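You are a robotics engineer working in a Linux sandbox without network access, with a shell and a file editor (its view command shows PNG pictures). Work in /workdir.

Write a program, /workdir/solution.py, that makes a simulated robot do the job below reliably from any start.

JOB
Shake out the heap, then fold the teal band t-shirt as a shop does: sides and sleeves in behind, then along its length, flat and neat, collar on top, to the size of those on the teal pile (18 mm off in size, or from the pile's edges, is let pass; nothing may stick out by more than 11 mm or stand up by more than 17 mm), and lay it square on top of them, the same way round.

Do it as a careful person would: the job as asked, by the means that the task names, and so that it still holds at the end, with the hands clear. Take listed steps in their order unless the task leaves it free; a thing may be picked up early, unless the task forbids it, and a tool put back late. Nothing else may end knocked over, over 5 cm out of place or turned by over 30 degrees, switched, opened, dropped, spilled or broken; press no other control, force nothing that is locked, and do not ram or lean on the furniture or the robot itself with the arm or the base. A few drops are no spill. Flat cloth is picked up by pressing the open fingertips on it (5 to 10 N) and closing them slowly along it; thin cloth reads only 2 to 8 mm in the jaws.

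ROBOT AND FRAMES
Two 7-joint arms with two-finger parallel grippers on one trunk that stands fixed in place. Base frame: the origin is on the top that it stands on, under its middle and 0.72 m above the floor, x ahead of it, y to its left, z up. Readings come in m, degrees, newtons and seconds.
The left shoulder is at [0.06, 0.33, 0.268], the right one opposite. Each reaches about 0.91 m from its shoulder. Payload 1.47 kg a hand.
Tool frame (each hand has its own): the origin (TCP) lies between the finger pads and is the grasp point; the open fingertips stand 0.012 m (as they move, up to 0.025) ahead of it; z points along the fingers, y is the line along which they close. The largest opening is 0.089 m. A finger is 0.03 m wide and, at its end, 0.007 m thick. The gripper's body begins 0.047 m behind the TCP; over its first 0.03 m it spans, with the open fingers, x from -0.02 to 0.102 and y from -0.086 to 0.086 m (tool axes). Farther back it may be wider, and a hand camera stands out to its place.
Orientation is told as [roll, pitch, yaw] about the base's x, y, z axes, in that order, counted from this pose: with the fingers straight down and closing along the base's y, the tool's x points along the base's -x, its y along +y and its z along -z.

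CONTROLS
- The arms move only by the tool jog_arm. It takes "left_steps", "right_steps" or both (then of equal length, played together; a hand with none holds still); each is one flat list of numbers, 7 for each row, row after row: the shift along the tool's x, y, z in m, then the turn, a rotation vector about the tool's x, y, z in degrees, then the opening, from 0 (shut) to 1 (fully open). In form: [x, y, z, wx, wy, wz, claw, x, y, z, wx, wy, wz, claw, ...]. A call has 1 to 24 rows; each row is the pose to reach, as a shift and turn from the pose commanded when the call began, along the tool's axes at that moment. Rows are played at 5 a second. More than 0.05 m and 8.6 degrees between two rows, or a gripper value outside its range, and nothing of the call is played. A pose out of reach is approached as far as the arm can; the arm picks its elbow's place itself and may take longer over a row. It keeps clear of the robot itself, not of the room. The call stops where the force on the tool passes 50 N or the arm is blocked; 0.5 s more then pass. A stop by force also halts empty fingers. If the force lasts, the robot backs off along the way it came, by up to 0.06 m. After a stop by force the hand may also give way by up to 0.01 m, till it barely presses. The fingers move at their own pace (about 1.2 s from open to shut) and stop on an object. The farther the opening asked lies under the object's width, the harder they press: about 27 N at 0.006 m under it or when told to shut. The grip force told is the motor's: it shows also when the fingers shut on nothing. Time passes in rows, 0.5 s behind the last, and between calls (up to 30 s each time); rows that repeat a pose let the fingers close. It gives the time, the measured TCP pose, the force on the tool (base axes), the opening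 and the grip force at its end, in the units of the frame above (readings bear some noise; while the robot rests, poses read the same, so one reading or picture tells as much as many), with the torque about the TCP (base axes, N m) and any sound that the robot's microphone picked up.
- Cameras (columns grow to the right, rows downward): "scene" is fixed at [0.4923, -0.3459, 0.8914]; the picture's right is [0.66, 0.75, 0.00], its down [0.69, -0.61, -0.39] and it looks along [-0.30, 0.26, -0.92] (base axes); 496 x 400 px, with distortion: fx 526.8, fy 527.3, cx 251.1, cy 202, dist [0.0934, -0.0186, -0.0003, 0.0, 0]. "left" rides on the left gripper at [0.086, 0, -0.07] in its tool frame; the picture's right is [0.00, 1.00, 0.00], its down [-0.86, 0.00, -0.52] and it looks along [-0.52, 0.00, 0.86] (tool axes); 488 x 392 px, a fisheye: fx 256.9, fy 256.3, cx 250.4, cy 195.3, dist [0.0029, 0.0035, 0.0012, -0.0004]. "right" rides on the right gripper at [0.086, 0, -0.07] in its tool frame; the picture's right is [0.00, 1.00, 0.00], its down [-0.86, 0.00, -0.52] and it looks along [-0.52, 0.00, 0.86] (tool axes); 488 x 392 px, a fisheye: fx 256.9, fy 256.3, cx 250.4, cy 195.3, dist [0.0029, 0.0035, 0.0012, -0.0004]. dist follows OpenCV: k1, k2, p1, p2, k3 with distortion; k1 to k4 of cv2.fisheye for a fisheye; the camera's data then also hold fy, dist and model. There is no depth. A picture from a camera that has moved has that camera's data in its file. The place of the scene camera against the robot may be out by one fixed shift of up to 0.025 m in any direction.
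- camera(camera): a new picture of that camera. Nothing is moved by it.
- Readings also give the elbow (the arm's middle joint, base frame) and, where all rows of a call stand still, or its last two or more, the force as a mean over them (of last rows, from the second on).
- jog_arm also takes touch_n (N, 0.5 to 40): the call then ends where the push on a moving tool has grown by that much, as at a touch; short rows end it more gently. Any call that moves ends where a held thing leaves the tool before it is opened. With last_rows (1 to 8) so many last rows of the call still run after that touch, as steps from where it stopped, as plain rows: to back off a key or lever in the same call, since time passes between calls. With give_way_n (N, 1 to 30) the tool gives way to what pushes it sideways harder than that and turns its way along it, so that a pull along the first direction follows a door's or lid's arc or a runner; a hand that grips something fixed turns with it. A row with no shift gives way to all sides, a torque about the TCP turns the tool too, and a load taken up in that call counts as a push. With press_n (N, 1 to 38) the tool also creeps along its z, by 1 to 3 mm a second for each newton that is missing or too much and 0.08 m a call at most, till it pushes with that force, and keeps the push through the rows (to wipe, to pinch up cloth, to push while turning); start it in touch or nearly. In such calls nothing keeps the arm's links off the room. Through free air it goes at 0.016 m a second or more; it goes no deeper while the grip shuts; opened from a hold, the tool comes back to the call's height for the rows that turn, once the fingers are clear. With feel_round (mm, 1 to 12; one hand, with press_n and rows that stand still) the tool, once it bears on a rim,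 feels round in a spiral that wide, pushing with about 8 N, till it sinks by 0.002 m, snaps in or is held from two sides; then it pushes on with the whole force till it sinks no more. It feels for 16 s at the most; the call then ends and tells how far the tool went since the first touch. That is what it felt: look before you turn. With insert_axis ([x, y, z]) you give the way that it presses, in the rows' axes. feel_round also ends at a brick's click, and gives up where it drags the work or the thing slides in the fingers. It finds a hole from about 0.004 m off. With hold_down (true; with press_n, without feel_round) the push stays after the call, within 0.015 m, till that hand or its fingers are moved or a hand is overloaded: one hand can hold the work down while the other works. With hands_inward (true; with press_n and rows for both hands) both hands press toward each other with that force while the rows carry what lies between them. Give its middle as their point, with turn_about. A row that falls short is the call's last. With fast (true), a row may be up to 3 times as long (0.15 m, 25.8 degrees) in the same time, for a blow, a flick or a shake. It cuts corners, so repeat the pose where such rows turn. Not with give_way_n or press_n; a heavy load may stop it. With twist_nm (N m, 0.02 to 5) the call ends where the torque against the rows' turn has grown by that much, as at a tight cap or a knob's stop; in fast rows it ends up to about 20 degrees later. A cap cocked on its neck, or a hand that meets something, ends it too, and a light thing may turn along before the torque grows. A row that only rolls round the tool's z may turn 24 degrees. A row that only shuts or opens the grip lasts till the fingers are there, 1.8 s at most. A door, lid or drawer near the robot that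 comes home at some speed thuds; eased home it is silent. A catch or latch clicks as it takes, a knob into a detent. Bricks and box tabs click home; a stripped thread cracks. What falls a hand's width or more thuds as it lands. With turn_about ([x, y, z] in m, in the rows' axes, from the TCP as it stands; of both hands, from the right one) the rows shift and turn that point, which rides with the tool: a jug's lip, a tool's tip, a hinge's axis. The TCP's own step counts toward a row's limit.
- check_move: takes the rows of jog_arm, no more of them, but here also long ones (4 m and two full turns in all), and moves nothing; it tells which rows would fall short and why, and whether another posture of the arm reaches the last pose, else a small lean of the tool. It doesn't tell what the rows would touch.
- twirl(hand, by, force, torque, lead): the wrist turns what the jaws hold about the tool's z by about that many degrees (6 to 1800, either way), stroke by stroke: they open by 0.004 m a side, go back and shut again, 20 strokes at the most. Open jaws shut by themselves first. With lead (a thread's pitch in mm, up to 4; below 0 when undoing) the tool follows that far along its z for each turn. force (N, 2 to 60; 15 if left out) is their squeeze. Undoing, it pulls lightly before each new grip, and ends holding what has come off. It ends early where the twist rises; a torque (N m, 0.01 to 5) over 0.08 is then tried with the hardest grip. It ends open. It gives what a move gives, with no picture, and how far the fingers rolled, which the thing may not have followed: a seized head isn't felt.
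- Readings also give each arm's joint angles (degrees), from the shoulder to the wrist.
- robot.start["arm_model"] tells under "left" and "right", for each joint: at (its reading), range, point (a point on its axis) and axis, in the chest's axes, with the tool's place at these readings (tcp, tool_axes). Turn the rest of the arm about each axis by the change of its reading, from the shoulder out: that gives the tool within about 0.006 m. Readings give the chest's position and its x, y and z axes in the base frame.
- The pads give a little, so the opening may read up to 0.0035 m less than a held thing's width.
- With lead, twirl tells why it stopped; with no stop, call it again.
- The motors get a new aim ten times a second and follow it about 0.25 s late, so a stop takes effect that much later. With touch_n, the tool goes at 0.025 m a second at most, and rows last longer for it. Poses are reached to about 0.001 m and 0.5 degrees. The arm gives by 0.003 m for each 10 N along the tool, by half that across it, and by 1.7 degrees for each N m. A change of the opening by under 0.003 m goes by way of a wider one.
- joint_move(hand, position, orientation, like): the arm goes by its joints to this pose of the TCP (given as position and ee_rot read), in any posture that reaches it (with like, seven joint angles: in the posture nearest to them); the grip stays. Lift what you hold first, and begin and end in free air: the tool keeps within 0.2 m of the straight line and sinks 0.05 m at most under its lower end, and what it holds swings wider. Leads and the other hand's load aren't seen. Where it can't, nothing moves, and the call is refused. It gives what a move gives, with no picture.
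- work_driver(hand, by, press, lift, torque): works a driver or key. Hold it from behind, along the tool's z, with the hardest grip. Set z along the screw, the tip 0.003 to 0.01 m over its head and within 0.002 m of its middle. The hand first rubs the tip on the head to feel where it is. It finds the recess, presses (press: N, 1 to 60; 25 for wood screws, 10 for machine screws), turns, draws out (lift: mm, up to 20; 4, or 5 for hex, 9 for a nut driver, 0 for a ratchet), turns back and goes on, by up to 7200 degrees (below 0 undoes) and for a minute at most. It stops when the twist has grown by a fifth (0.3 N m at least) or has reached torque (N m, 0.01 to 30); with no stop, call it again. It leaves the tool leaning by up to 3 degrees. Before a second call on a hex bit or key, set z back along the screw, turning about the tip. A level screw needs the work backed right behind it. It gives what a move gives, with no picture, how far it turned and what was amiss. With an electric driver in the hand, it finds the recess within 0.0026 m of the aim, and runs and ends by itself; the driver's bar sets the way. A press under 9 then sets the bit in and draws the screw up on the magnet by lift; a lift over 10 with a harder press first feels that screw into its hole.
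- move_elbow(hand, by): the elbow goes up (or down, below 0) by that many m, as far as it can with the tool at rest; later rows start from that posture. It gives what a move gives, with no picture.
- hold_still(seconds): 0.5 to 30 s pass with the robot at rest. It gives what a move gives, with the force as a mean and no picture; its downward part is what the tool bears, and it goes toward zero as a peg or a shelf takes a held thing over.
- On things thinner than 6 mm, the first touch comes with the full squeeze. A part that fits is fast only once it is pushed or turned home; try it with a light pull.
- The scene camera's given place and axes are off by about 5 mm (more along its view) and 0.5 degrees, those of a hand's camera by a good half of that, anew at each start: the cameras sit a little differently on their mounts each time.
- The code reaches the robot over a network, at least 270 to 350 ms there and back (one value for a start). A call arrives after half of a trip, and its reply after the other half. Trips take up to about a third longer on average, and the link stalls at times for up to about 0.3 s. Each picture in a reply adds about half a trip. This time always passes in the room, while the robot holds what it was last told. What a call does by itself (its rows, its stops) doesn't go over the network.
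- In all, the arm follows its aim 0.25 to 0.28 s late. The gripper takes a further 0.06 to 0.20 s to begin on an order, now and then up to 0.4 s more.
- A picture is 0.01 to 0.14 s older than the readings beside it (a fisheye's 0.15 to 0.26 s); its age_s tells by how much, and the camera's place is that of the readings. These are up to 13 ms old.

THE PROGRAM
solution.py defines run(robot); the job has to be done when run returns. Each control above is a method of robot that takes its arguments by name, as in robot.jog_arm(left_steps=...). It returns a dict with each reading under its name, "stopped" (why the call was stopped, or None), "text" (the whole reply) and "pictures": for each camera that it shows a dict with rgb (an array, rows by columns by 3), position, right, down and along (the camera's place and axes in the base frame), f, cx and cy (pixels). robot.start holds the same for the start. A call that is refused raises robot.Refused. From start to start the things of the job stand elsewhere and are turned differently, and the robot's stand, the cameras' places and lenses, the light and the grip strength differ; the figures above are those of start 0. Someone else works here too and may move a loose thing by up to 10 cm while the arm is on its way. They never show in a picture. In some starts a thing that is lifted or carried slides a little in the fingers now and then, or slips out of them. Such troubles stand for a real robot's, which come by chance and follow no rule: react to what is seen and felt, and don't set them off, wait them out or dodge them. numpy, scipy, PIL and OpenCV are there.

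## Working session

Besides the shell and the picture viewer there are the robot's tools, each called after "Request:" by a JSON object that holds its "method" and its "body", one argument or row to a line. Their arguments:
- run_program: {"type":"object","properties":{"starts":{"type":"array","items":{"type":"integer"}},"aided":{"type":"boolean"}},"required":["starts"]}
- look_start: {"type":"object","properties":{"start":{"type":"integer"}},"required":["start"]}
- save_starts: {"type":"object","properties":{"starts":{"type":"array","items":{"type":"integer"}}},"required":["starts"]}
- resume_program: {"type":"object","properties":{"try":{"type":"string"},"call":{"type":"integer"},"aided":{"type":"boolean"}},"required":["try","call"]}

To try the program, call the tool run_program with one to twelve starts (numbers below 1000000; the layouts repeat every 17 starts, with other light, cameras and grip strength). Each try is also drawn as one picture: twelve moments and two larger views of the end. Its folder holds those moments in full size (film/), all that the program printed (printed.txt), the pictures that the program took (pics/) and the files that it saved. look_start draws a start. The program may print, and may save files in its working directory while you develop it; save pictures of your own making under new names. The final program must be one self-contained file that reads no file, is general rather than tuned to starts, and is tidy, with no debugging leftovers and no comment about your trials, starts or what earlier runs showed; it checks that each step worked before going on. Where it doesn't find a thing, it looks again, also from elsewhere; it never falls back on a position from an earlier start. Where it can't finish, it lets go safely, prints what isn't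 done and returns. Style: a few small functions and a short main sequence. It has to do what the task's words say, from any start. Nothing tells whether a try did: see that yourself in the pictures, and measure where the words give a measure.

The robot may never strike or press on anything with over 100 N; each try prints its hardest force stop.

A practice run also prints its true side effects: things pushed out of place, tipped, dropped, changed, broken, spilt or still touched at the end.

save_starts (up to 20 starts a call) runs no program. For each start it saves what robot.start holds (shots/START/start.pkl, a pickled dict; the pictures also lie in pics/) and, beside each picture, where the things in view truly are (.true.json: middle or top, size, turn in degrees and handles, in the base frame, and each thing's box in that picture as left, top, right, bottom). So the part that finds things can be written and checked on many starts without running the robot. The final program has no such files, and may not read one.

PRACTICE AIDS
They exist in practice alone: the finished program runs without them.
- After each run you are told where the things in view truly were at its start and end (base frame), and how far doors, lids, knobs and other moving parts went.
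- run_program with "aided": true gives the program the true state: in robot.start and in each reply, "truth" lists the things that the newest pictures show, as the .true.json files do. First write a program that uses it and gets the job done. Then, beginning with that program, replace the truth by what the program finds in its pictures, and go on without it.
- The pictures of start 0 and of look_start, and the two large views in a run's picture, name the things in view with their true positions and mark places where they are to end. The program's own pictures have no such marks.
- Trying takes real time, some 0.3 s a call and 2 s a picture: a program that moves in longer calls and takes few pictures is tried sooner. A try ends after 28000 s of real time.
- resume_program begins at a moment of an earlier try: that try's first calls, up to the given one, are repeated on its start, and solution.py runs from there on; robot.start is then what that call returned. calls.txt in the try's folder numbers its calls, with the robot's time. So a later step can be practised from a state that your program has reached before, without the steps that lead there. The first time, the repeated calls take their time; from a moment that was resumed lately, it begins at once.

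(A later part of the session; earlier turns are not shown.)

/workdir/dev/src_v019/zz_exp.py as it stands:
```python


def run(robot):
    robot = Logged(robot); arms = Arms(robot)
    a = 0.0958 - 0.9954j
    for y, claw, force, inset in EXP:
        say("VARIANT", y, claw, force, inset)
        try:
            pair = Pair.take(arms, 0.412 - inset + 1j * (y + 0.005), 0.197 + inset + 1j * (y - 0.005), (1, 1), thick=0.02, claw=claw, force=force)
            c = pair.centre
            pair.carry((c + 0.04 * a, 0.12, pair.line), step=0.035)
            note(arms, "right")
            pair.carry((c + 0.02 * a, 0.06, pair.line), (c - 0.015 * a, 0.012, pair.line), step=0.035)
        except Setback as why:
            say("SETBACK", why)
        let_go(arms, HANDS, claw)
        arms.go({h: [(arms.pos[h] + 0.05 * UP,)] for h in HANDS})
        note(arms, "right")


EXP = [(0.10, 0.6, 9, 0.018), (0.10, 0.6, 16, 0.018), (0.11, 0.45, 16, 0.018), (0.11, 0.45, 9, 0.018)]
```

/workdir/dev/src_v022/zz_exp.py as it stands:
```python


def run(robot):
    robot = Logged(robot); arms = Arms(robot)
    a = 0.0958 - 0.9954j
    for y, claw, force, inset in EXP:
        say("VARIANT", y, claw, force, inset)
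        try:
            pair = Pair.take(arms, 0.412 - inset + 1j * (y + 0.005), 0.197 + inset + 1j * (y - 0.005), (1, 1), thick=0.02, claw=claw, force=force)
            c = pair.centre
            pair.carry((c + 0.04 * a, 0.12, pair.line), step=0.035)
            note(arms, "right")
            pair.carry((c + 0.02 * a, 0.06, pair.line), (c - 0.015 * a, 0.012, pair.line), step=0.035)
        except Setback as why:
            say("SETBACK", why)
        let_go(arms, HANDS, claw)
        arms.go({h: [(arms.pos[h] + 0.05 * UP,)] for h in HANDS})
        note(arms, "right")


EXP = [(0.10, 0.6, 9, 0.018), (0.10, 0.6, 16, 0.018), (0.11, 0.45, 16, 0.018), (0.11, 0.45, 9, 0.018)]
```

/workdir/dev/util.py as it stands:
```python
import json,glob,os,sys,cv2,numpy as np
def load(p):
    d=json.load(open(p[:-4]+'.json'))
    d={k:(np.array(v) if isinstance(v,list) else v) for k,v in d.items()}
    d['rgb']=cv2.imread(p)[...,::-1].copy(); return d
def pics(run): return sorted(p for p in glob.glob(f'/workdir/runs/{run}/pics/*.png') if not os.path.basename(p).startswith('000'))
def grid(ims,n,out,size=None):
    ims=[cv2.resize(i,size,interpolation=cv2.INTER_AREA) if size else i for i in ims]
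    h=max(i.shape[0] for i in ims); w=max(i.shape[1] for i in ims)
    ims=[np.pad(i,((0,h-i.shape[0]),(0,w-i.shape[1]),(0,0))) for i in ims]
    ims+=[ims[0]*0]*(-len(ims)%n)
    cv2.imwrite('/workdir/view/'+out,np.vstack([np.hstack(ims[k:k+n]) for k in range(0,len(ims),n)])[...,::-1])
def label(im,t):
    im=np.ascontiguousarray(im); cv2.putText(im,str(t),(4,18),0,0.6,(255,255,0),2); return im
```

```bash
cd /workdir; cat src/c_act.py
```

```text
# ---------------------------------------------------------------- looking

def view(hand, p, z=0.48):
    return pose(hand, p, z, lean=14 * unit(p - SHOULDER[hand]), claw=1.0)


def view_over(hand, p, z):
    """The hand's camera straight over p."""
    return view(hand, p - 0.03 * unit(p - SHOULDER[hand]), z)


def park(hand):
    return view(hand, 0.3 + 0.33j if hand == "left" else 0.3 - 0.5j, 0.4)


def find_pile(arms, near, beside=False):
    """The pile's rectangle, seen from right above it. beside: the cells that the shirt covers."""
    places = [near, near - 0.15, near + 0.15j - 0.05]
    for _ in range(5):
        arms.go({"left": [view_over("left", places[0], 0.4)]})
        green = greenness(arms.picture("left"), PILE_TOP - 0.01)
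        patch = pile_patch(green)
        pile = cloth(green, patch | ndimage.binary_dilation(patch, iterations=20) & ~np.array(beside), folded=True)
        if pile is None or not pile.face_up:
            places.append(places.pop(0))
            continue
        box = rectangle(pile)
        if abs(box.centre - places[0]) < 0.03:
            return SimpleNamespace(centre=box.centre, axis=box.axis, length=LENGTH, width=WIDTH, print=print_place(pile, box))
        places[0] = box.centre
    raise Setback("the pile is not in sight")


def survey(arms):
    """Where the table ends, where the pile lies, and the middle of the free part between them."""
    arms.swing("right", view("right", 0.36 - 0.3j, 0.43))
    arms.swing("left", view("left", 0.36 + 0.25j, 0.4))
    green = greenness(arms.picture("right"), 0.0)
    table = ndimage.binary_opening(ndimage.median_filter(np.nan_to_num(green, nan=-1) > -0.06, 5), iterations=3)
    steps = np.arange(0, 0.55, CELL)
    far, right = (np.median([steps[inside(table, p + way * steps).argmin()] for p in starts])
                  for way, starts in ((1, 0.3 - 1j * np.linspace(0, 0.33, 12)), (-1j, np.linspace(0.2, 0.5, 12) - 0.1j)))
    pile = find_pile(arms, 0.5 + 0.28j)
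    left = (pile.centre + pile.axis * (np.array([-1, 1]) * LENGTH - 1j * WIDTH) / 2).imag.min()
    return SimpleNamespace(far=0.3 + far, right=-0.1 - right, pile=pile, middle=max(left - 0.275, -0.1 - right + 0.27))


def find_shirt(arms, room, hand, z=0.004, within=True, folded=False):
    green = greenness(arms.picture(hand), z)
    table = (GRID.real < room.far + 0.03) & (GRID.imag > room.right - 0.03) & within
    return cloth(green, table & ~ndimage.binary_dilation(pile_patch(green), iterations=6), folded)


def look(arms, room, z=0.004, over=None):
    """Lifts the hands clear and finds the shirt with the right hand's camera, else with the left's."""
    for hand, other, middle in (("right", "left", room.middle - 0.06), ("left", "right", room.middle + 0.2)):
        arms.go({h: [arms.raised(h)] for h in HANDS})
        arms.approach({other: [park(other)], hand: [view(hand, complex(0.37, middle)) if over is None else view_over(hand, over, 0.33)]})
        shirt = find_shirt(arms, room, hand, z, folded=over is not None)
        if shirt:
            return shirt
    raise Setback("the shirt is not in sight")


def neat_box(thing, axis, length, width, what):
    """The rectangle round the folded shirt, if that fills it and has the right size."""
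    box = rectangle(thing, axis)
    if (abs(box.length - length) > LEEWAY or abs(box.width - width) > LEEWAY
            or beyond(box, thing.edge).max() > STICK_OUT or thing.area < 0.92 * box.length * box.width):
        raise Setback(f"the {what} is not neat")
    return box


def neat_packet(thing, axis, pile, what):
    """The same for a shirt that has to look like those on the pile."""
    box = neat_box(thing, axis, pile.length, pile.width, what)
    off = print_place(thing, box) - pile.print if thing.face_up else np.inf
    if abs(off.real) > 0.03 or abs(off.imag) > LEEWAY:
        raise Setback(f"the {what} does not show its front as the pile does")
    return box


# ---------------------------------------------------------------- holding cloth

def check(arms, hands):
    if not all(arms.holds(hand) for hand in hands):
        raise Setback("a hand holds no cloth")


def pinch(arms, spots, thick=0.006, force=7):
    """Presses the open fingertips on the cloth and shuts them. spots: for each hand, a place and a heading."""
    goals = {}
    for hand, (p, heading) in reversed(spots.items()):
        at, rot, _ = pose(hand, p, thick, heading)
        at += UP * (abs(rot.as_matrix()[2, :2]) @ [0.015, 0.024])
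        apart = p - np.mean([spot[0] for spot in spots.values()])
        wide = 0.4 * apart if abs(apart) < 0.14 else 0j
        goals[hand] = [pose(hand, p + wide, z, heading, claw=0.45) for z in (0.27, 0.1)] + [(at + 0.012 * UP, rot), (at,)]
    for claw, move in ((0.45, arms.approach), (0.65, arms.go)):
        move(goals)
        arms.play({hand: [(arms.pos[hand], arms.rot[hand], c) for c in [claw] * 7 + [0.0]] for hand in goals}, press_n=force)
        goals = {hand: [(*way[-2], 0.65), way[-1]] for hand, way in goals.items() if not arms.holds(hand)}
        if not goals:
            return
    raise Setback("the fingers took no cloth")


def clamp(arms, spots, thick, bite):
    """Takes the edge of a stack: the outer finger stays on the table while the inner one draws all layers against it.

    spots: for each hand, a place on the edge and the way inward. The fingers meet bite inside the edge.
    """
    def stage(hand, gap):
        edge, inward = spots[hand]
        lean = np.arcsin(thick / (gap + 0.007))
        middle = edge + inward * np.interp(gap, [0.014, wide], [bite, wide / 2 - 0.018])
        z = (gap / 2 + 0.007) * np.sin(lean) - 0.0015
        return pose(hand, middle, z, max(1j * inward, -1j * inward, key=np.real), np.degrees(lean) * inward, gap / 0.089)
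    wide, ways = bite + 0.042, {}
    for hand, (edge, inward) in reversed(spots.items()):
        at, rot, claw = stage(hand, wide)
        ways[hand] = [(at + xyz(0.05 * inward, 0.14), rot, claw), (at + 0.03 * UP,), (at + 0.008 * UP,), (at,)]
    arms.approach(ways)
    arms.play({hand: [stage(hand, gap) for gap in np.linspace(wide, 0.014, 9)] + [(*stage(hand, 0.014)[:2], 0.0)] * 2 for hand in spots})
    check(arms, spots)


def let_go(arms, hands):
    """Opens the fingers and draws them back along themselves."""
    arms.go({hand: [(None, None, 0.4), (arms.pos[hand] + arms.rot[hand].apply([0, 0, -0.04]),)] for hand in hands})


def brush_off(arms, strokes):
    """Opens the fingers and brushes the edge that they held down flat as they rise."""
    line = unit(arms.at("left") - arms.at("right"))
    arms.go({hand: [(None, None, 0.4), (arms.pos[hand] + xyz(stroke, 0.012),), (arms.pos[hand] + xyz(stroke, 0.03),),
                    (arms.pos[hand] + xyz(stroke + 0.02 * SIDE[hand] * line, 0.06),)] for hand, stroke in strokes.items()}, step=0.025)


def shake(arms, hands, stroke):
    arms.play({hand: [(arms.pos[hand] - np.array(stroke) * k, arms.rot[hand], 0.0) for k in (1, 0, 1, 0)] for hand in hands}, fast=True)
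    check(arms, hands)


class Pair:
    """Both hands on the cloth. line points from the right hand to the left, and the hands turn with it."""

    def __init__(self, arms, leans=(0j, 0j)):
        left, right = (arms.at(hand) for hand in HANDS)
        self.half, self.line = np.linalg.norm(arms.tips("left") - arms.tips("right")) / 2, unit(left - right)
        self.arms, self.twist = arms, {hand: arms.heading(hand) / self.line for hand in HANDS}
        self.centre, self.z = (left + right) / 2, max(arms.tips(hand)[2] for hand in HANDS)
        self.lean = dict(zip(HANDS, leans))

    @classmethod
    def take(cls, arms, left, right):
        if abs(left - right) < 0.2:
            raise Setback("the hands would come too near each other")
        line, spots = unit(left - right), {}
        for hand, p in zip(HANDS, (left, right)):
            out = p - SHOULDER[hand]
            spots[hand] = p, unit(out) if abs(out) > 0.745 else -SIDE[hand] * line      # a leaning hand closes across its lean
        pinch(arms, spots, thick=0.008)
        return cls(arms)

    def carry(self, *stations, step=0.045):
        """stations: (centre, height, line) each."""
        goals = {hand: [] for hand in HANDS}
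        for centre, z, line in stations:
            turn = np.angle(line / self.line)
            n = int(max(np.hypot(abs(centre - self.centre) + abs(turn) * self.half, z - self.z) / step, abs(turn) / 0.13)) + 1
            for t, hand in product(np.arange(1, n + 1) / n, HANDS):
                now = self.line * np.exp(1j * turn * t)
                goals[hand].append(pose(hand, self.centre + (centre - self.centre) * t + SIDE[hand] * self.half * now,
                                        self.z + (z - self.z) * t, self.twist[hand] * now, self.lean[hand]))
            self.centre, self.z, self.line = centre, z, line
        self.arms.go(goals, step=0.0495)
        check(self.arms, HANDS)

    def lay(self, end, height, lean):
        """Sinks to end in a low arc, so that the hanging cloth lies down behind the hands, and lets go."""
        arms, way, n = self.arms, unit(end - self.centre), 12
        arc = [(t + BULGE * np.sin(np.pi * t), t - BULGE * np.sin(np.pi * t), t) for t in np.arange(1, n + 1) / n]
        arms.go({hand: [pose(hand, self.centre + (end - self.centre) * on + SIDE[hand] * self.half * self.line,
                             self.z + (height - self.z) * down, self.twist[hand] * self.line, self.lean[hand] * (1 - t) - lean * t * way)
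                        for on, down, t in arc] for hand in HANDS})
        check(arms, HANDS)
        brush_off(arms, {hand: STROKE * way for hand in HANDS})

    def stretch(self):
        """Draws the left hand away till the cloth is taut."""
        arms = self.arms
        end = pose("left", arms.at("right") + 0.56 * self.line, self.z, self.twist["left"] * self.line)
        arms.go({"left": [end]}, step=0.015, touch_n=2)
        self.half = abs(arms.at("left") - arms.at("right")) / 2 - 0.006
        self.carry((self.centre, self.z, self.line))


# ---------------------------------------------------------------- shaking out

def spread(pair, room, hang, near=0.225):
    """Lifts the shirt, shakes it and lays it down, drawing it toward the robot till it lies smooth."""
    pair.carry((pair.centre, pair.z + 0.1, pair.line), (0.45 + 1j * room.middle, hang + 0.1, 1j))
    pair.stretch()
    shake(pair.arms, HANDS, [0.1, 0, 0.06])
    pair.half = min(pair.half, 0.245)
    y = max(room.middle, room.right + 0.045 + pair.half)
    start, end = complex(0.69, y), complex(near, y)
    pair.carry((start, hang + 0.03, 1j))
    pair.carry((start, hang, 1j), (start - hang + 0.04, 0.04, 1j), (end, 0.012, 1j))
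    let_go(pair.arms, HANDS)


def trail(arms, room, hand, hang):
    """Lets the shirt hang from one hand, shakes it and draws it out along the table, toward that hand's side."""
    other, side = HANDS[hand == "left"], SIDE[hand]
    middle, run = complex(0.38, room.middle), min(hang, 0.41)
    heading = 1j if hand == "right" else None
    arms.go({hand: [arms.raised(hand), pose(hand, middle, hang + 0.1, heading)], other: [arms.raised(other), park(other)]})
    shake(arms, [hand], [0, 0, 0.13])
    way = [(0, 0.08), (0, 0.025), (0.5, 0.025), (1, 0.025)]
    arms.go({hand: [pose(hand, middle + 1j * side * (run * t - 0.2), hang + up - run * t, heading) for t, up in way]})
    check(arms, [hand])


def pinch_end(arms, room, hand, shirt):
    """Pinches that end of the shirt which lies on the hand's side."""
    if shirt is None:
        raise Setback("the shirt's end is not in sight")
    tip = shirt.edge[(shirt.edge.imag * SIDE[hand]).argmax()]
    inward = unit(GRID[shirt.mask & (abs(GRID - tip) < 0.06)].mean() - tip)
    spot = hold_spot(room, shirt, hand, tip, 1j * inward)
    if abs(spot - arms.at(HANDS[hand == "left"])) < 0.25 and any(map(arms.holds, HANDS)):
        raise Setback("the shirt hangs too short")
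    pinch(arms, {hand: (spot, max(inward, -inward, key=lambda h: (h / (0.5 - 1j * SIDE[hand])).real))}, thick=0.012)


def grab_heap(arms, room, shirt):
    """Shuts the left hand on the top of the heap, lower each time that it finds nothing."""
    top = GRID[shirt.mask][ndimage.distance_transform_edt(shirt.mask)[shirt.mask].argmax()]
    base = PILE_TOP if beyond(room.pile, top) < 0.03 else 0
    arms.go({"left": [pose("left", top, 0.25, claw=0.5)]})
    for z in (0.06, 0.035) if shirt.area < 0.04 else ():
        arms.go({"left": [pose("left", top, base + z, claw=0.5), (None, None, 0.0)]})
        if arms.now["left_grip_width"] > 0.002:
            return
        arms.go({"left": [(None, None, 0.5)]})
    pinch(arms, {"left": (top, None)}, thick=base + 0.02)


def shake_out(arms, room, by_end=False):
    """Hangs the shirt up, then from the end that hung lowest, and spreads it between that and the next lowest."""
    shirt = look(arms, room, 0.02)
    arms.go({"right": [park("right")]})
    if by_end:
        pinch_end(arms, room, "left", shirt)
    else:
        grab_heap(arms, room, shirt)
    trail(arms, room, "left", 0.52 if by_end else 0.34)
    let_go(arms, ["left"])
    pinch_end(arms, room, "right", look(arms, room))
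    trail(arms, room, "right", 0.56)
    arms.go({"left": [view("left", complex(0.35, room.middle + 0.17), 0.34)]})
    pinch_end(arms, room, "left", find_shirt(arms, room, "left"))
    spread(Pair(arms), room, 0.335)


def best_corners(shirt, side, held, stuck):
    """The corners to open the shirt by: hem and sleeve, or both sleeves to turn it round or to let the hem fall open."""
    if side.cost > 0.028:
        return corner_pair(shirt, held)
    return side.hem if side.hem_left and not stuck else on_top_edge(side, 0.06 - 0.32j), on_top_edge(side, 0.11 + 0.3j)


def lay_by_corners(arms, room, shirt, corners):
    left, right = corners if is_left(*corners) else corners[::-1]
    spots = (hold_spot(room, shirt, hand, p, 1j * unit(left - right)) for hand, p in zip(HANDS, (left, right)))
    spread(Pair.take(arms, *spots), room, 0.425)


# ---------------------------------------------------------------- folding

def lay_by_side(arms, room, shirt, side):
    """Takes the shirt by the fold line of one side; if it lay front up, that side so comes to hang behind."""
    shoulder = entry(shirt, on_top_edge(side, 0.025 + 1j * FOLD), side.top_axis, 0.02)
    hem = side.hem + 0.03 * (side.axis + side.out)
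    if side.square:
        hem = entry(shirt, side.hem - (HEM.imag - FOLD) * side.low_axis * 1j * side.sign, -side.low_axis, 0.018)
    pair = Pair.take(arms, *(hold_spot(room, shirt, hand, p, side.out) for hand, p in zip(HANDS, (hem, shoulder))))
    spread(pair, room, 0.355, np.clip(room.far - 0.38, 0.225, 0.27))


def fold_over(arms, shifts, leans, rise, height):
    """Carries the edge that the hands hold over in an arc, by their shifts, and lays it down at height."""
    n, goals = int(max(map(abs, shifts)) / 0.025) + 1, {}
    for hand, shift, lean in zip(HANDS, shifts, leans):
        start, z, heading = arms.at(hand), arms.tips(hand)[2], arms.heading(hand)
        goals[hand] = [pose(hand, start + shift * (1 - np.cos(np.pi * t)) / 2,
                            z * (1 - t) ** 2 + height * t + rise * abs(shift) * np.sin(np.pi * t), heading, -lean * t * unit(shift))
                       for t in np.arange(1, n + 1) / n]
    arms.go(goals, step=0.0495)
    check(arms, HANDS)
    brush_off(arms, {hand: 0.012 * unit(shift) for hand, shift in zip(HANDS, shifts)})


def fold_second_side(arms, room, shirt, side, crease):
    """Folds the open side of the shirt, which lies front down, over its back."""
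    start, along = crease
    out, spots, shifts = along * 1j * side.sign, {}, []
    for hand, near, depth, roll in (("left", side.hem - 0.02 * along, 0.008, 0.024),
                                    ("right", on_top_edge(side, 0.127 + 0.262j), 0.005, 0.029)):
        spot = entry(shirt, near, -out, depth)
        spot -= out * max(spot.real - room.far + 0.02, 0)
        flap = ((spot - start) / out).real - STRIP
        spots[hand] = spot, -SIDE[hand] * along
        shifts.append(-out * (2 * flap - roll))
    pinch(arms, spots)
    fold_over(arms, shifts, (25, 25), 0.36, 0.012)


def fold_sides(arms, room):
    """Spreads the shirt anew till it lies front down with one side on its back, then folds the other side in.

    Returns the way from collar to hem.
    """
    behind, by_side, by_corners = False, 0, 0
    for step in count(1):
        if arms.now["time"] > LAST_SPREAD:
            raise Setback("the shirt does not come to lie flat")
        held = [arms.at(hand) for hand in HANDS]
        shirt = look(arms, room)
        side = find_side(shirt, room.far)
        crease = behind and side.flat and not shirt.face_up and first_crease(shirt, side)
        if crease:
            fold_second_side(arms, room, shirt, side, crease)
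            return crease[1]
        stuck = by_side > 1
        by_side = by_side + 1 if side.hem_left and side.cost < 0.022 - 0.004 * by_side else 0
        behind = by_side and shirt.face_up
        corners = not by_side and by_corners < 6 and shirt.area > 0.066 and best_corners(shirt, side, held, stuck)
        by_corners = by_corners + 1 if corners else 0
        if by_side:
            lay_by_side(arms, room, shirt, side)
        elif corners:
            lay_by_corners(arms, room, shirt, corners)
        else:
            shake_out(arms, room, by_end=step % 2 and np.ptp(shirt.edge.imag) > 0.3)


def end_spots(thing, box, way):
    """For each hand, a place on that end of the cloth, by its far or its near edge, and the way inward from there."""
    end = box.centre + way * box.length / 2
    outs = sorted((1j * way, -1j * way), key=lambda out: -out.real)
    middle = np.mean([entry(thing, end - 0.06 * way + out * box.width / 2, -out, 0) for out in outs]) + 0.04 * way
    return {hand: (entry(thing, middle + out * HOLD, -way, 0), -way) for hand, out in zip(HANDS, outs)}


def lying_half(pair, room, crease, axis):
    """Holds the cloth up over the crease and finds what still lies on the table on the collar's side."""
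    pair.carry((crease - 0.03 * axis, 0.235, pair.line), step=0.035)
    return find_shirt(pair.arms, room, "left", 0.007, ((GRID - crease) / axis).real < -0.11)


def take_packet(arms, room, near, axis):
    """Checks the packet, which lies collar down, finds the pile anew and takes the packet by its open end."""
    packet = look(arms, room, 0.016, near)
    box = neat_box(packet, axis, LENGTH, WIDTH, "packet")
    room.pile = find_pile(arms, room.pile.centre, ndimage.binary_dilation(packet.mask, iterations=5))
    clamp(arms, end_spots(packet, box, -box.axis), P_THICK, P_BITE)
    pair = Pair(arms)
    pair.carry((pair.centre + 0.04 * axis, 0.1, pair.line), step=0.035)
    return pair


def fold_length(arms, room, axis):
    """Lifts the hem, which draws the strip to the left, lays it on the shoulders and lifts both. Returns that hold."""
    strip = look(arms, room, 0.007)
    box = neat_box(strip, axis, HEM.real, STRIP, "strip")
    axis, drag = box.axis, min(room.middle + 0.25, 0.06) - box.centre.imag
    clamp(arms, end_spots(strip, box, axis), H_THICK, 0.013)
    pair, crease = Pair(arms, (0j, 15 * axis)), box.centre + drag * axis
    pair.half += 0.004
    pair.carry((pair.centre, 0.07, pair.line), (pair.centre + (drag - H_LOSS) * axis, 0.25, pair.line), step=0.035)
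    half = lying_half(pair, room, crease, axis)
    for _ in range(3 if half else 0):
        shoulders = np.mean([p for p, _ in end_spots(half, rectangle(half, axis), -axis).values()])
        pair.carry((shoulders + 0.22 * axis, 0.19, pair.line), step=0.035)
        pair.lay(shoulders + H_SHORT * axis, 0.014, H_LEAN)
        pair = take_packet(arms, room, shoulders + 0.1 * axis, axis)
        half = lying_half(pair, room, crease, axis)
        if half is None:
            return pair
    raise Setback("the hands did not get hold of both halves")


# ---------------------------------------------------------------- stacking

def lay_on_pile(pair, room):
    """Sets the fold of the hanging packet on the pile's far edge and lays the packet down toward the robot, collar up."""
    arms, pile, line = pair.arms, room.pile, room.pile.axis * 1j
    start, end = pile.centre + pile.axis * (LENGTH / 2 - P_START), pile.centre + pile.axis * (P_END - LENGTH / 2)
    pair.carry((pair.centre + 0.05, 0.295, unit(pair.line + line)), (start, 0.295, line), step=0.035)
    pair.carry((start, PILE_TOP + P_HANG, line), step=0.025)
    pair.lay(end, PILE_TOP + 0.014, P_LEAN)
    arms.go({"left": [arms.raised("left")], "right": [pose("right", complex(0.36, room.middle), 0.27)]})


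def pat_flat(arms, pile):
    row = np.array([-0.085, -0.025, 0.035, 0.09]) + 0.068j
    spots = pile.centre + pile.axis * np.r_[row, 0.09, 0.04, row[::-1].conj()]
    arms.go({"left": [pose("left", p, PILE_TOP + z, pile.axis, claw=0.45) for p in spots for z in (0.055, 0.02, 0.01, 0.01, 0.055)]})


def check_stack(arms, pile):
    """Looks down along both sides of the pile: the shirt on it has to be neat, front up, and in line with its edges."""
    masks = [beyond(pile, GRID) < 0.1] * 2
    for side in (1, -1):
        arms.go({"left": [arms.raised("left"), view_over("left", pile.centre + 0.07j * side * pile.axis, 0.32)]})
        green = greenness(arms.picture("left"), PILE_TOP + 0.014)
        own = hull(largest(ndimage.binary_opening((green > 0.3) & (green < 0.68), iterations=3)))
        stack, shirt = (cloth(green, within, folded=True) for within in (masks[0], masks[1] & ndimage.binary_dilation(own)))
        if shirt is None:
            raise Setback("the shirt does not lie on the pile")
        masks = stack.mask, shirt.mask
    box = neat_packet(shirt, pile.axis, pile, "shirt on the pile")
    corners = np.array([1 + 1j, 1 - 1j, -1 - 1j, -1 + 1j]) / 2
    ours, theirs = (b.centre + b.axis * (corners.real * b.length + 1j * corners.imag * b.width) for b in (box, pile))
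    off = (ours - theirs) / pile.axis
    if max(*abs(off.real), *abs(off.imag), beyond(box, stack.edge).max() - 0.008) > LEEWAY:
        raise Setback("the shirt does not lie square on the pile")


def take_back(arms, room):
    """Takes the shirt off the pile again."""
    pinch(arms, {"left": (room.pile.centre, None)}, thick=PILE_TOP + 0.025)
    arms.go({"left": [pose("left", room.pile.centre, 0.45)]})


def put_down(arms, room):
    """Lays down whatever is still held, over the free part of the table, and draws the hands back."""
    lifted = [hand for hand in HANDS if arms.holds(hand) and arms.tips(hand)[2] > 0.06]
    with suppress(Setback):
        if lifted:
            let_go(arms, [HANDS[lifted[0] == "left"]])
            trail(arms, room, lifted[0], 0.42)
    for hand in HANDS:
        with suppress(Setback):
            let_go(arms, [hand])
    with suppress(Setback):
        arms.go({hand: [arms.raised(hand), park(hand)] for hand in HANDS})
    for hand in HANDS:
        with suppress(Setback):
            arms.swing(hand, park(hand))
```

```bash
cd /workdir; export OMP_NUM_THREADS=1 OPENBLAS_NUM_THREADS=1; ls runs/030_start58 runs/030_start58/film runs/030_start58/pics | head -150; cat dev/seq.py; cat dev/zz_exp.py; cat dev/crop.py
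```

```text
runs/030_start58:
calls.txt
film
film.png
log.txt
pics
printed.txt
solution.py

runs/030_start58/film:
00_309s.png
01_327s.png
02_327s.png
03_347s.png
04_347s.png
05_368s.png
06_368s.png
07_388s.png
08_388s.png
09_409s.png
10_409s.png
11_424s.png

runs/030_start58/pics:
141_right.json
141_right.png
147_left.json
147_left.png
149_left.json
149_left.png
151_left.json
151_left.png
152_left.json
152_left.png
154_left.json
154_left.png
157_left.json
157_left.png
159_left.json
159_left.png
164_right.json
164_right.png
166_left.json
166_left.png
172_left.json
172_left.png
174_left.json
174_left.png
176_left.json
176_left.png
177_left.json
177_left.png
179_left.json
179_left.png
182_left.json
182_left.png
184_left.json
184_left.png
186_left.json
186_left.png
189_left.json
189_left.png
195_left.json
195_left.png
197_left.json
197_left.png
import sys; sys.path[:0]=['/workdir/dev']
from util import *
run,a,b=sys.argv[1],int(sys.argv[2]),int(sys.argv[3]); n=int(os.environ.get('N',4)); ims=[]
for p in pics(run):
    k=int(os.path.basename(p)[:3])
    if a<=k<=b and os.environ.get('CAM','') in os.path.basename(p):
        im=(255*(cv2.imread(p)[...,::-1]/255.)**0.7).astype('u1'); ims.append(label(im,os.path.basename(p)[:-4]))
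grid(ims,n,'a.png')


_LAY = {0:(.54,-.43,.367+.267j,93),1:(.645,-.37,.412+.301j,95),2:(.595,-.43,.372+.262j,76),4:(.6,-.53,.358+.209j,105),5:(.64,-.38,.417+.356j,111),6:(.635,-.37,.423+.336j,74),7:(.69,-.43,.455+.29j,80),8:(.64,-.37,.441+.349j,82),9:(.74,-.37,.54+.341j,106),10:(.69,-.43,.544+.263j,107),11:(.55,-.43,.317+.296j,74),12:(.55,-.43,.345+.251j,99),13:(.74,-.37,.541+.345j,107),14:(.74,-.37,.557+.3j,97),15:(.74,-.38,.536+.32j,111),16:(.545,-.48,.319+.206j,75)}


def dev_room():
    far, right, c, yaw = _LAY[START % 17]
    pile = SimpleNamespace(centre=c, axis=np.exp(1j * np.radians(yaw - 90)), length=LENGTH, width=WIDTH, print=0.013 - 0.004j)
    left = (pile.centre + pile.axis * (np.array([-1, 1]) * LENGTH - 1j * WIDTH) / 2).imag.min()
    return SimpleNamespace(far=far, right=right, pile=pile, middle=max(left - 0.275, right + 0.27))


def note(arms, *cams):
    for c in cams:
        arms.picture(c)


def soft(name, fallback):
    f = globals()[name]
    def g(*a):
        try:
            return f(*a)
        except Setback:
            return fallback(*a)
    globals()[name] = g


soft("neat_box", lambda thing, axis, *a: rectangle(thing, axis))
hook("check", lambda arms, hands: note(arms, "left"))
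hook("brush_off", after=lambda r, arms, s: note(arms, "left"))
hook("end_spots", after=lambda r, *a: say("  spots", np.array([p for p, _ in r.values()])))


def run(robot):
    arms = Arms(Logged(robot)); room = dev_room(); axis = 1j
    try:
        lay_on_pile(fold_length(arms, room, axis), room)
        arms.go({"left": [view_over("left", room.pile.centre, 0.32)]}); note(arms, "left")
        pat_flat(arms, room.pile)
        check_stack(arms, room.pile)
    except Setback:
        pass
import sys; sys.path[:0]=['/workdir/dev']
from util import *
ims=[]
for a in sys.argv[2:]:
    k,x,y,w=map(int,a.split(','))
    p=[p for p in pics(sys.argv[1]) if int(os.path.basename(p)[:3])==k][0]
    im=cv2.imread(p)[...,::-1][max(y-w,0):y+w,max(x-w,0):x+w].astype(float)
    im=(255*np.clip(im/np.percentile(im,97),0,1)**0.9).astype('u1')
    ims.append(label(cv2.resize(im,(640,640),interpolation=cv2.INTER_CUBIC),k))
grid(ims,3,'a.png')
```

```bash
cd /workdir; export OMP_NUM_THREADS=1 OPENBLAS_NUM_THREADS=1; N=4 python dev/seq.py 030_start58 141 190
```

```text
(no output)
```

View /workdir/view/a.png

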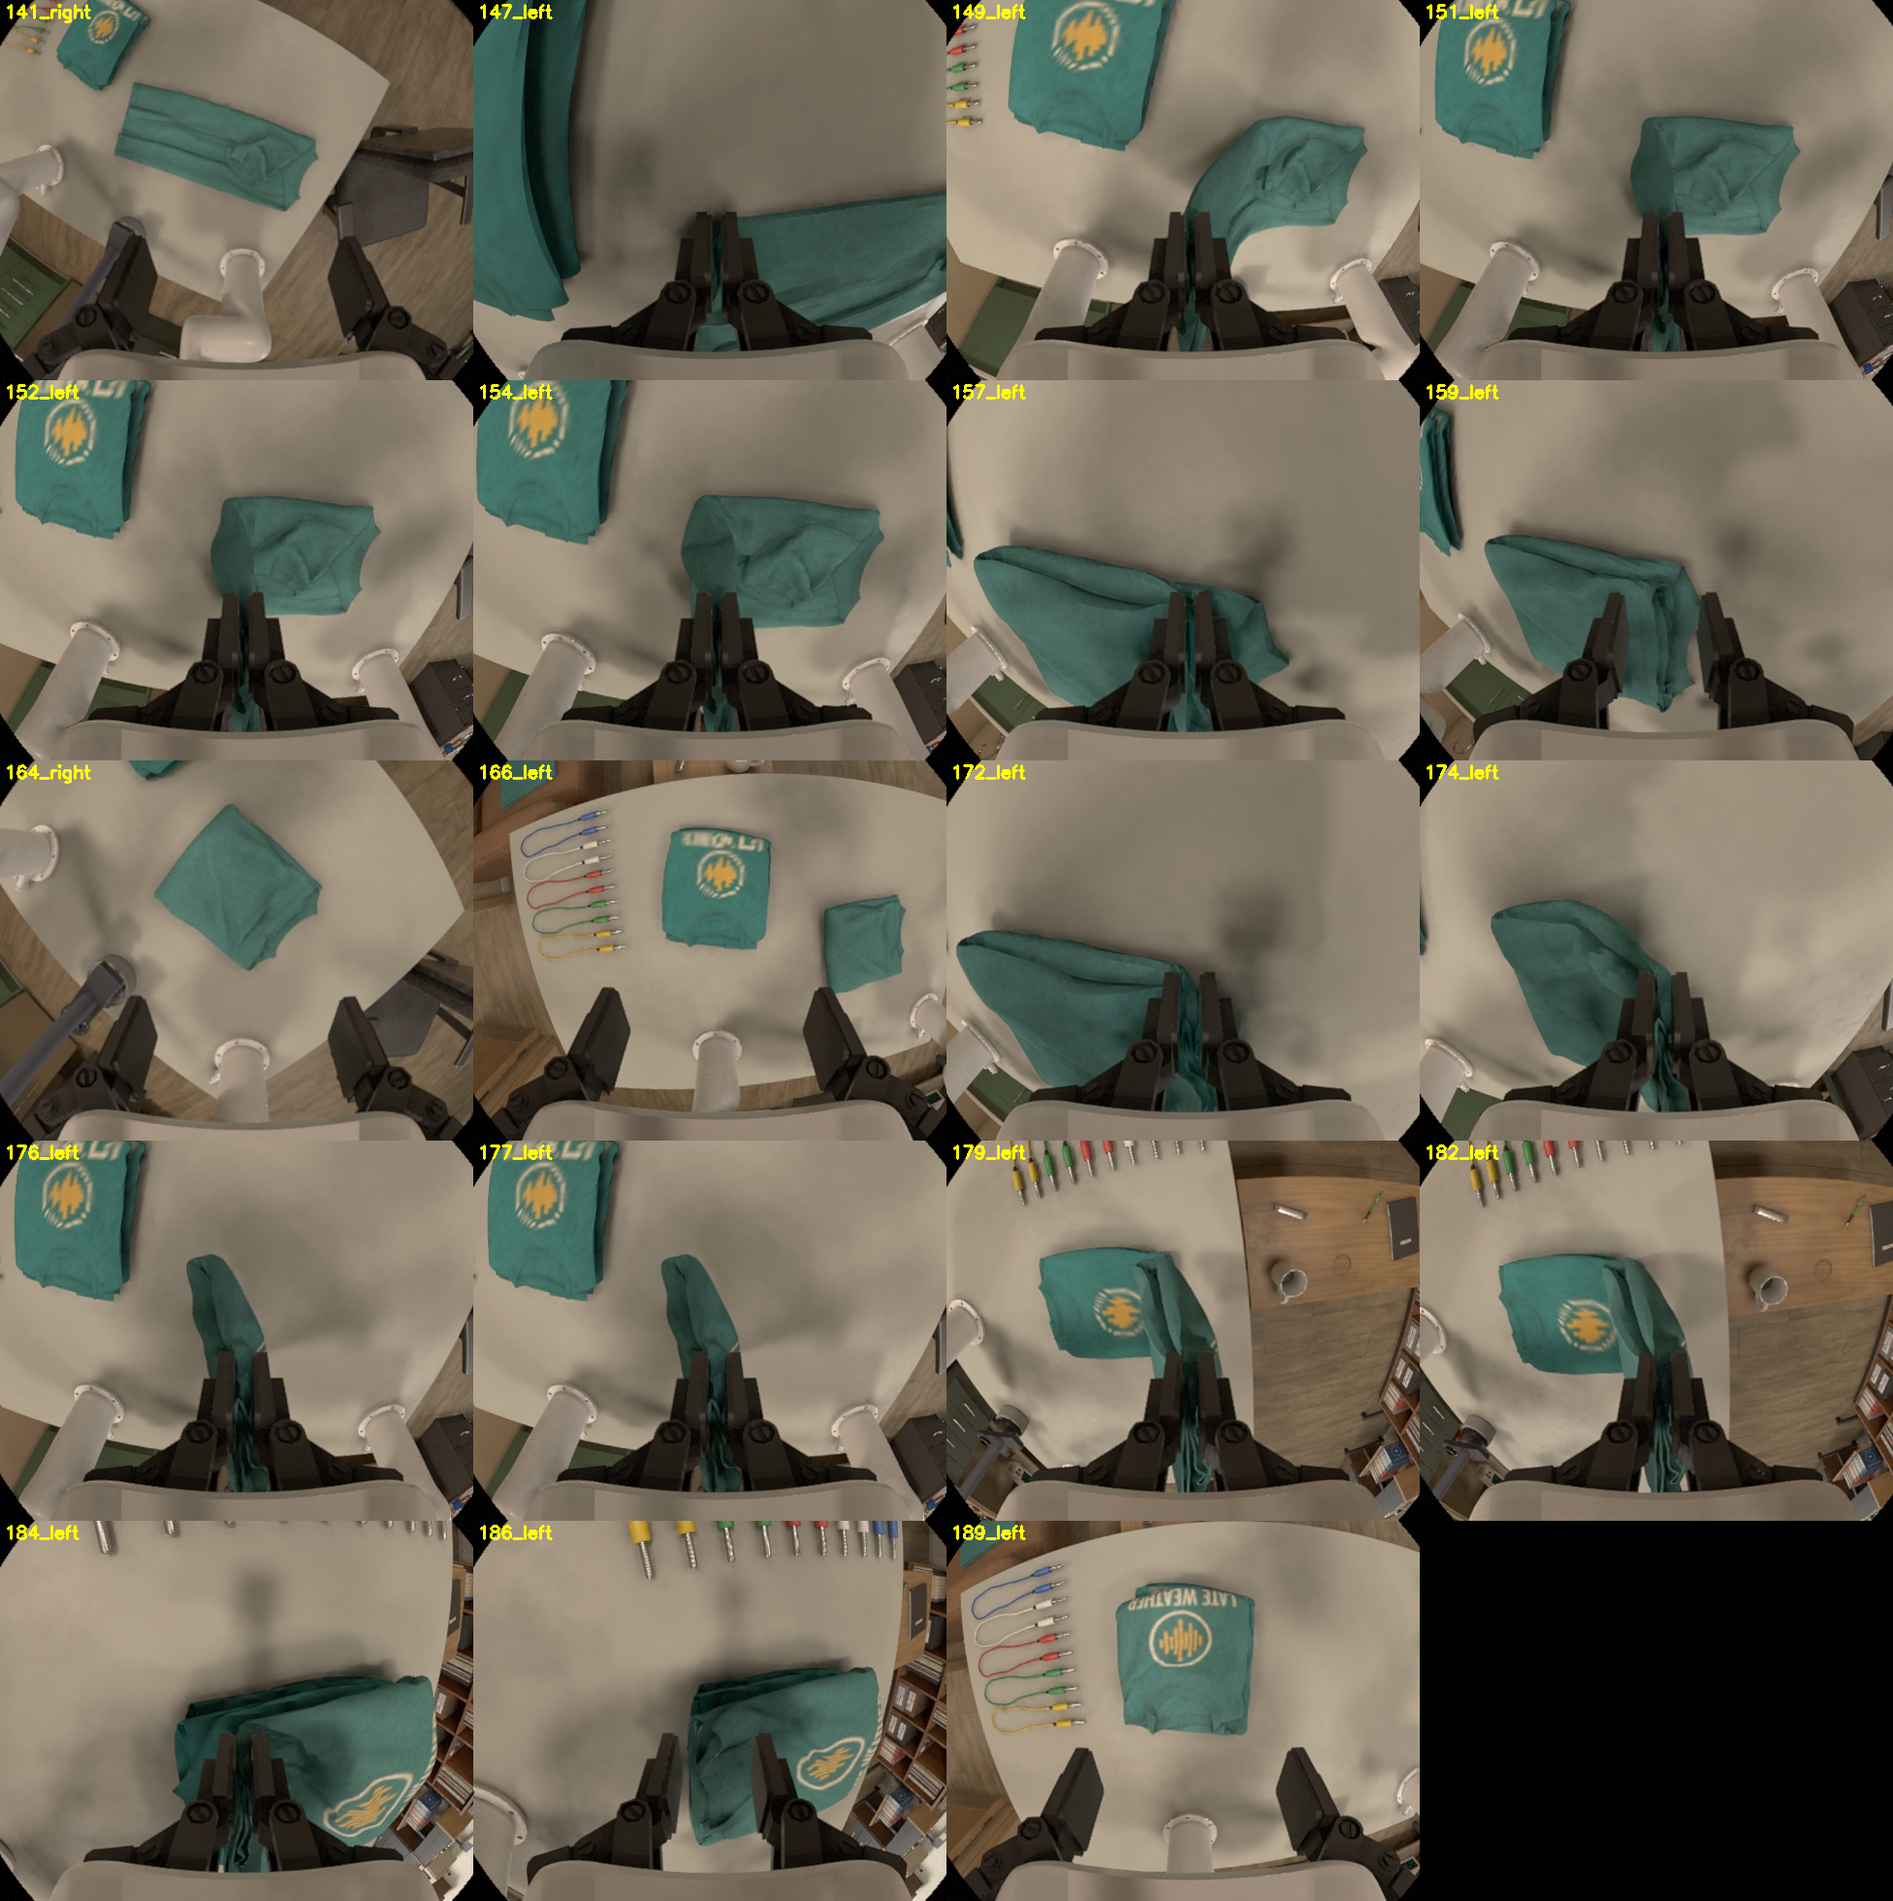

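```bash
cd /workdir; ls runs | sed 's/_start.*//' | uniq -c | tr '\n' ' '; echo; cat runs/030_start58/printed.txt | tail -20; grep -l -i "pile" runs/*/printed.txt | head; ls; ls dev; cat dev/top.py
```

```text
      1 003       6 005       1 006      12 007      12 008      12 009      12 010       1 011       1 012       1 013       1 014       1 015       1 016       1 017       1 018       1 019       1 020       1 021      12 022      12 023      12 024       1 025       1 026       1 027       1 028       1 029       1 030 
runs/009_start0/printed.txt
runs/009_start1/printed.txt
runs/009_start10/printed.txt
runs/009_start12/printed.txt
runs/009_start16/printed.txt
runs/009_start2/printed.txt
runs/009_start4/printed.txt
runs/009_start5/printed.txt
runs/009_start7/printed.txt
runs/009_start8/printed.txt
dev
pics
runs
shots
solution.py
src
start0
view
acts.py
big.py
brief.py
build.sh
c1.py
cal2.py
cal3.py
chair.py
crop.py
data.py
dry.py
ev.py
fake.py
fin.py
height.py
ink.py
kin.py
last.py
lg.py
lib0.py
lib1.py
m1.py
m2.py
mont.py
ortho.py
ov.py
pbox.py
pile_t.py
pinches.py
seq.py
sheet.py
spans.py
src_tuck
src_v019
src_v022
src_v023
src_v024
states.py
stk.py
sub.py
tail.py
top.py
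util.py
x1.py
x2.py
x3.py
x4.py
zoom.py
zz_exp.py
"""Final stack of each run: both views, height map; true pile outline."""
import sys,re; sys.path[:0]=['/workdir/dev','/workdir']
from height import *
LAY = {0:(.367+.267j,93),1:(.412+.301j,95),2:(.372+.262j,76),4:(.358+.209j,105),5:(.417+.356j,111),6:(.423+.336j,74),7:(.455+.291j,80),8:(.441+.349j,82),9:(.54+.341j,106),10:(.544+.263j,107),11:(.317+.296j,74),12:(.345+.251j,99),13:(.541+.345j,107),14:(.557+.3j,97),15:(.536+.32j,111),16:(.319+.206j,75)}
ims=[]
for a in sys.argv[1:]:
  for d in sorted(glob.glob(f'/workdir/runs/{a}' if '_' in a else f'/workdir/runs/{a}_start*'),key=lambda s:int(s.split('start')[1])):
    run=os.path.basename(d); s=int(run.split('start')[1]); ps=pics(run); k=-1; found=[]; truth=None
    if os.path.exists(d+'/log.txt'):
        for l in open(d+'/log.txt'):
            if ' camera ' in l: k+=1
            if l.startswith('     truth'): truth=eval(l[10:])
            if l.startswith('STACK'): found.append((k,truth))
    else: found=[(len(ps)-1,None)]
    for k,truth in found:
        c,yaw=LAY[s%17]; ax=np.exp(1j*np.radians(yaw-90)); A,B=load(ps[k-1]),load(ps[k])
        G=c+ax*(0.155+0.14j-0.0007*(np.arange(443)[:,None]+1j*np.arange(400)))
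        px=lambda z:np.array([((0.155+0.14j-(z-c)/ax)/0.0007).imag,((0.155+0.14j-(z-c)/ax)/0.0007).real]).T.astype('i4')
        o=[ortho(p,G,0.052).astype(float) for p in(A,B)]; im=np.hstack([o[0][:,:200],o[1][:,200:]])
        im=np.ascontiguousarray((255*np.clip(im/np.percentile(im,98),0,1)**.85).astype('u1'))
        cv2.polylines(im,[px(c+ax*np.array([.122+.1075j,.122-.1075j,-.122-.1075j,-.122+.1075j]))],1,(255,255,255),1)
        if truth:
            for p in truth['corners']: cv2.circle(im,tuple(px(np.array(complex(*p[:2]))).tolist()),3,(255,0,0),-1)
            for p in truth['own_corners']: cv2.circle(im,tuple(px(np.array(complex(*p[:2]))).tolist()),3,(0,0,255),-1)
        ims.append(label(im,'%s %s'%(run.replace('_start',':'),truth['top_z'] if truth else '')))
        if os.environ.get('H'): ims.append(cv2.resize(sweep(A,B,0.041,c)[1],(400,400)))
grid(ims,min(len(ims),int(os.environ.get('N',4))),'a.png')
```

```bash
cd /workdir; export OMP_NUM_THREADS=1 OPENBLAS_NUM_THREADS=1; N=5 CAM=left python dev/seq.py 029_start58 168 299
```

```text
(no output)
```

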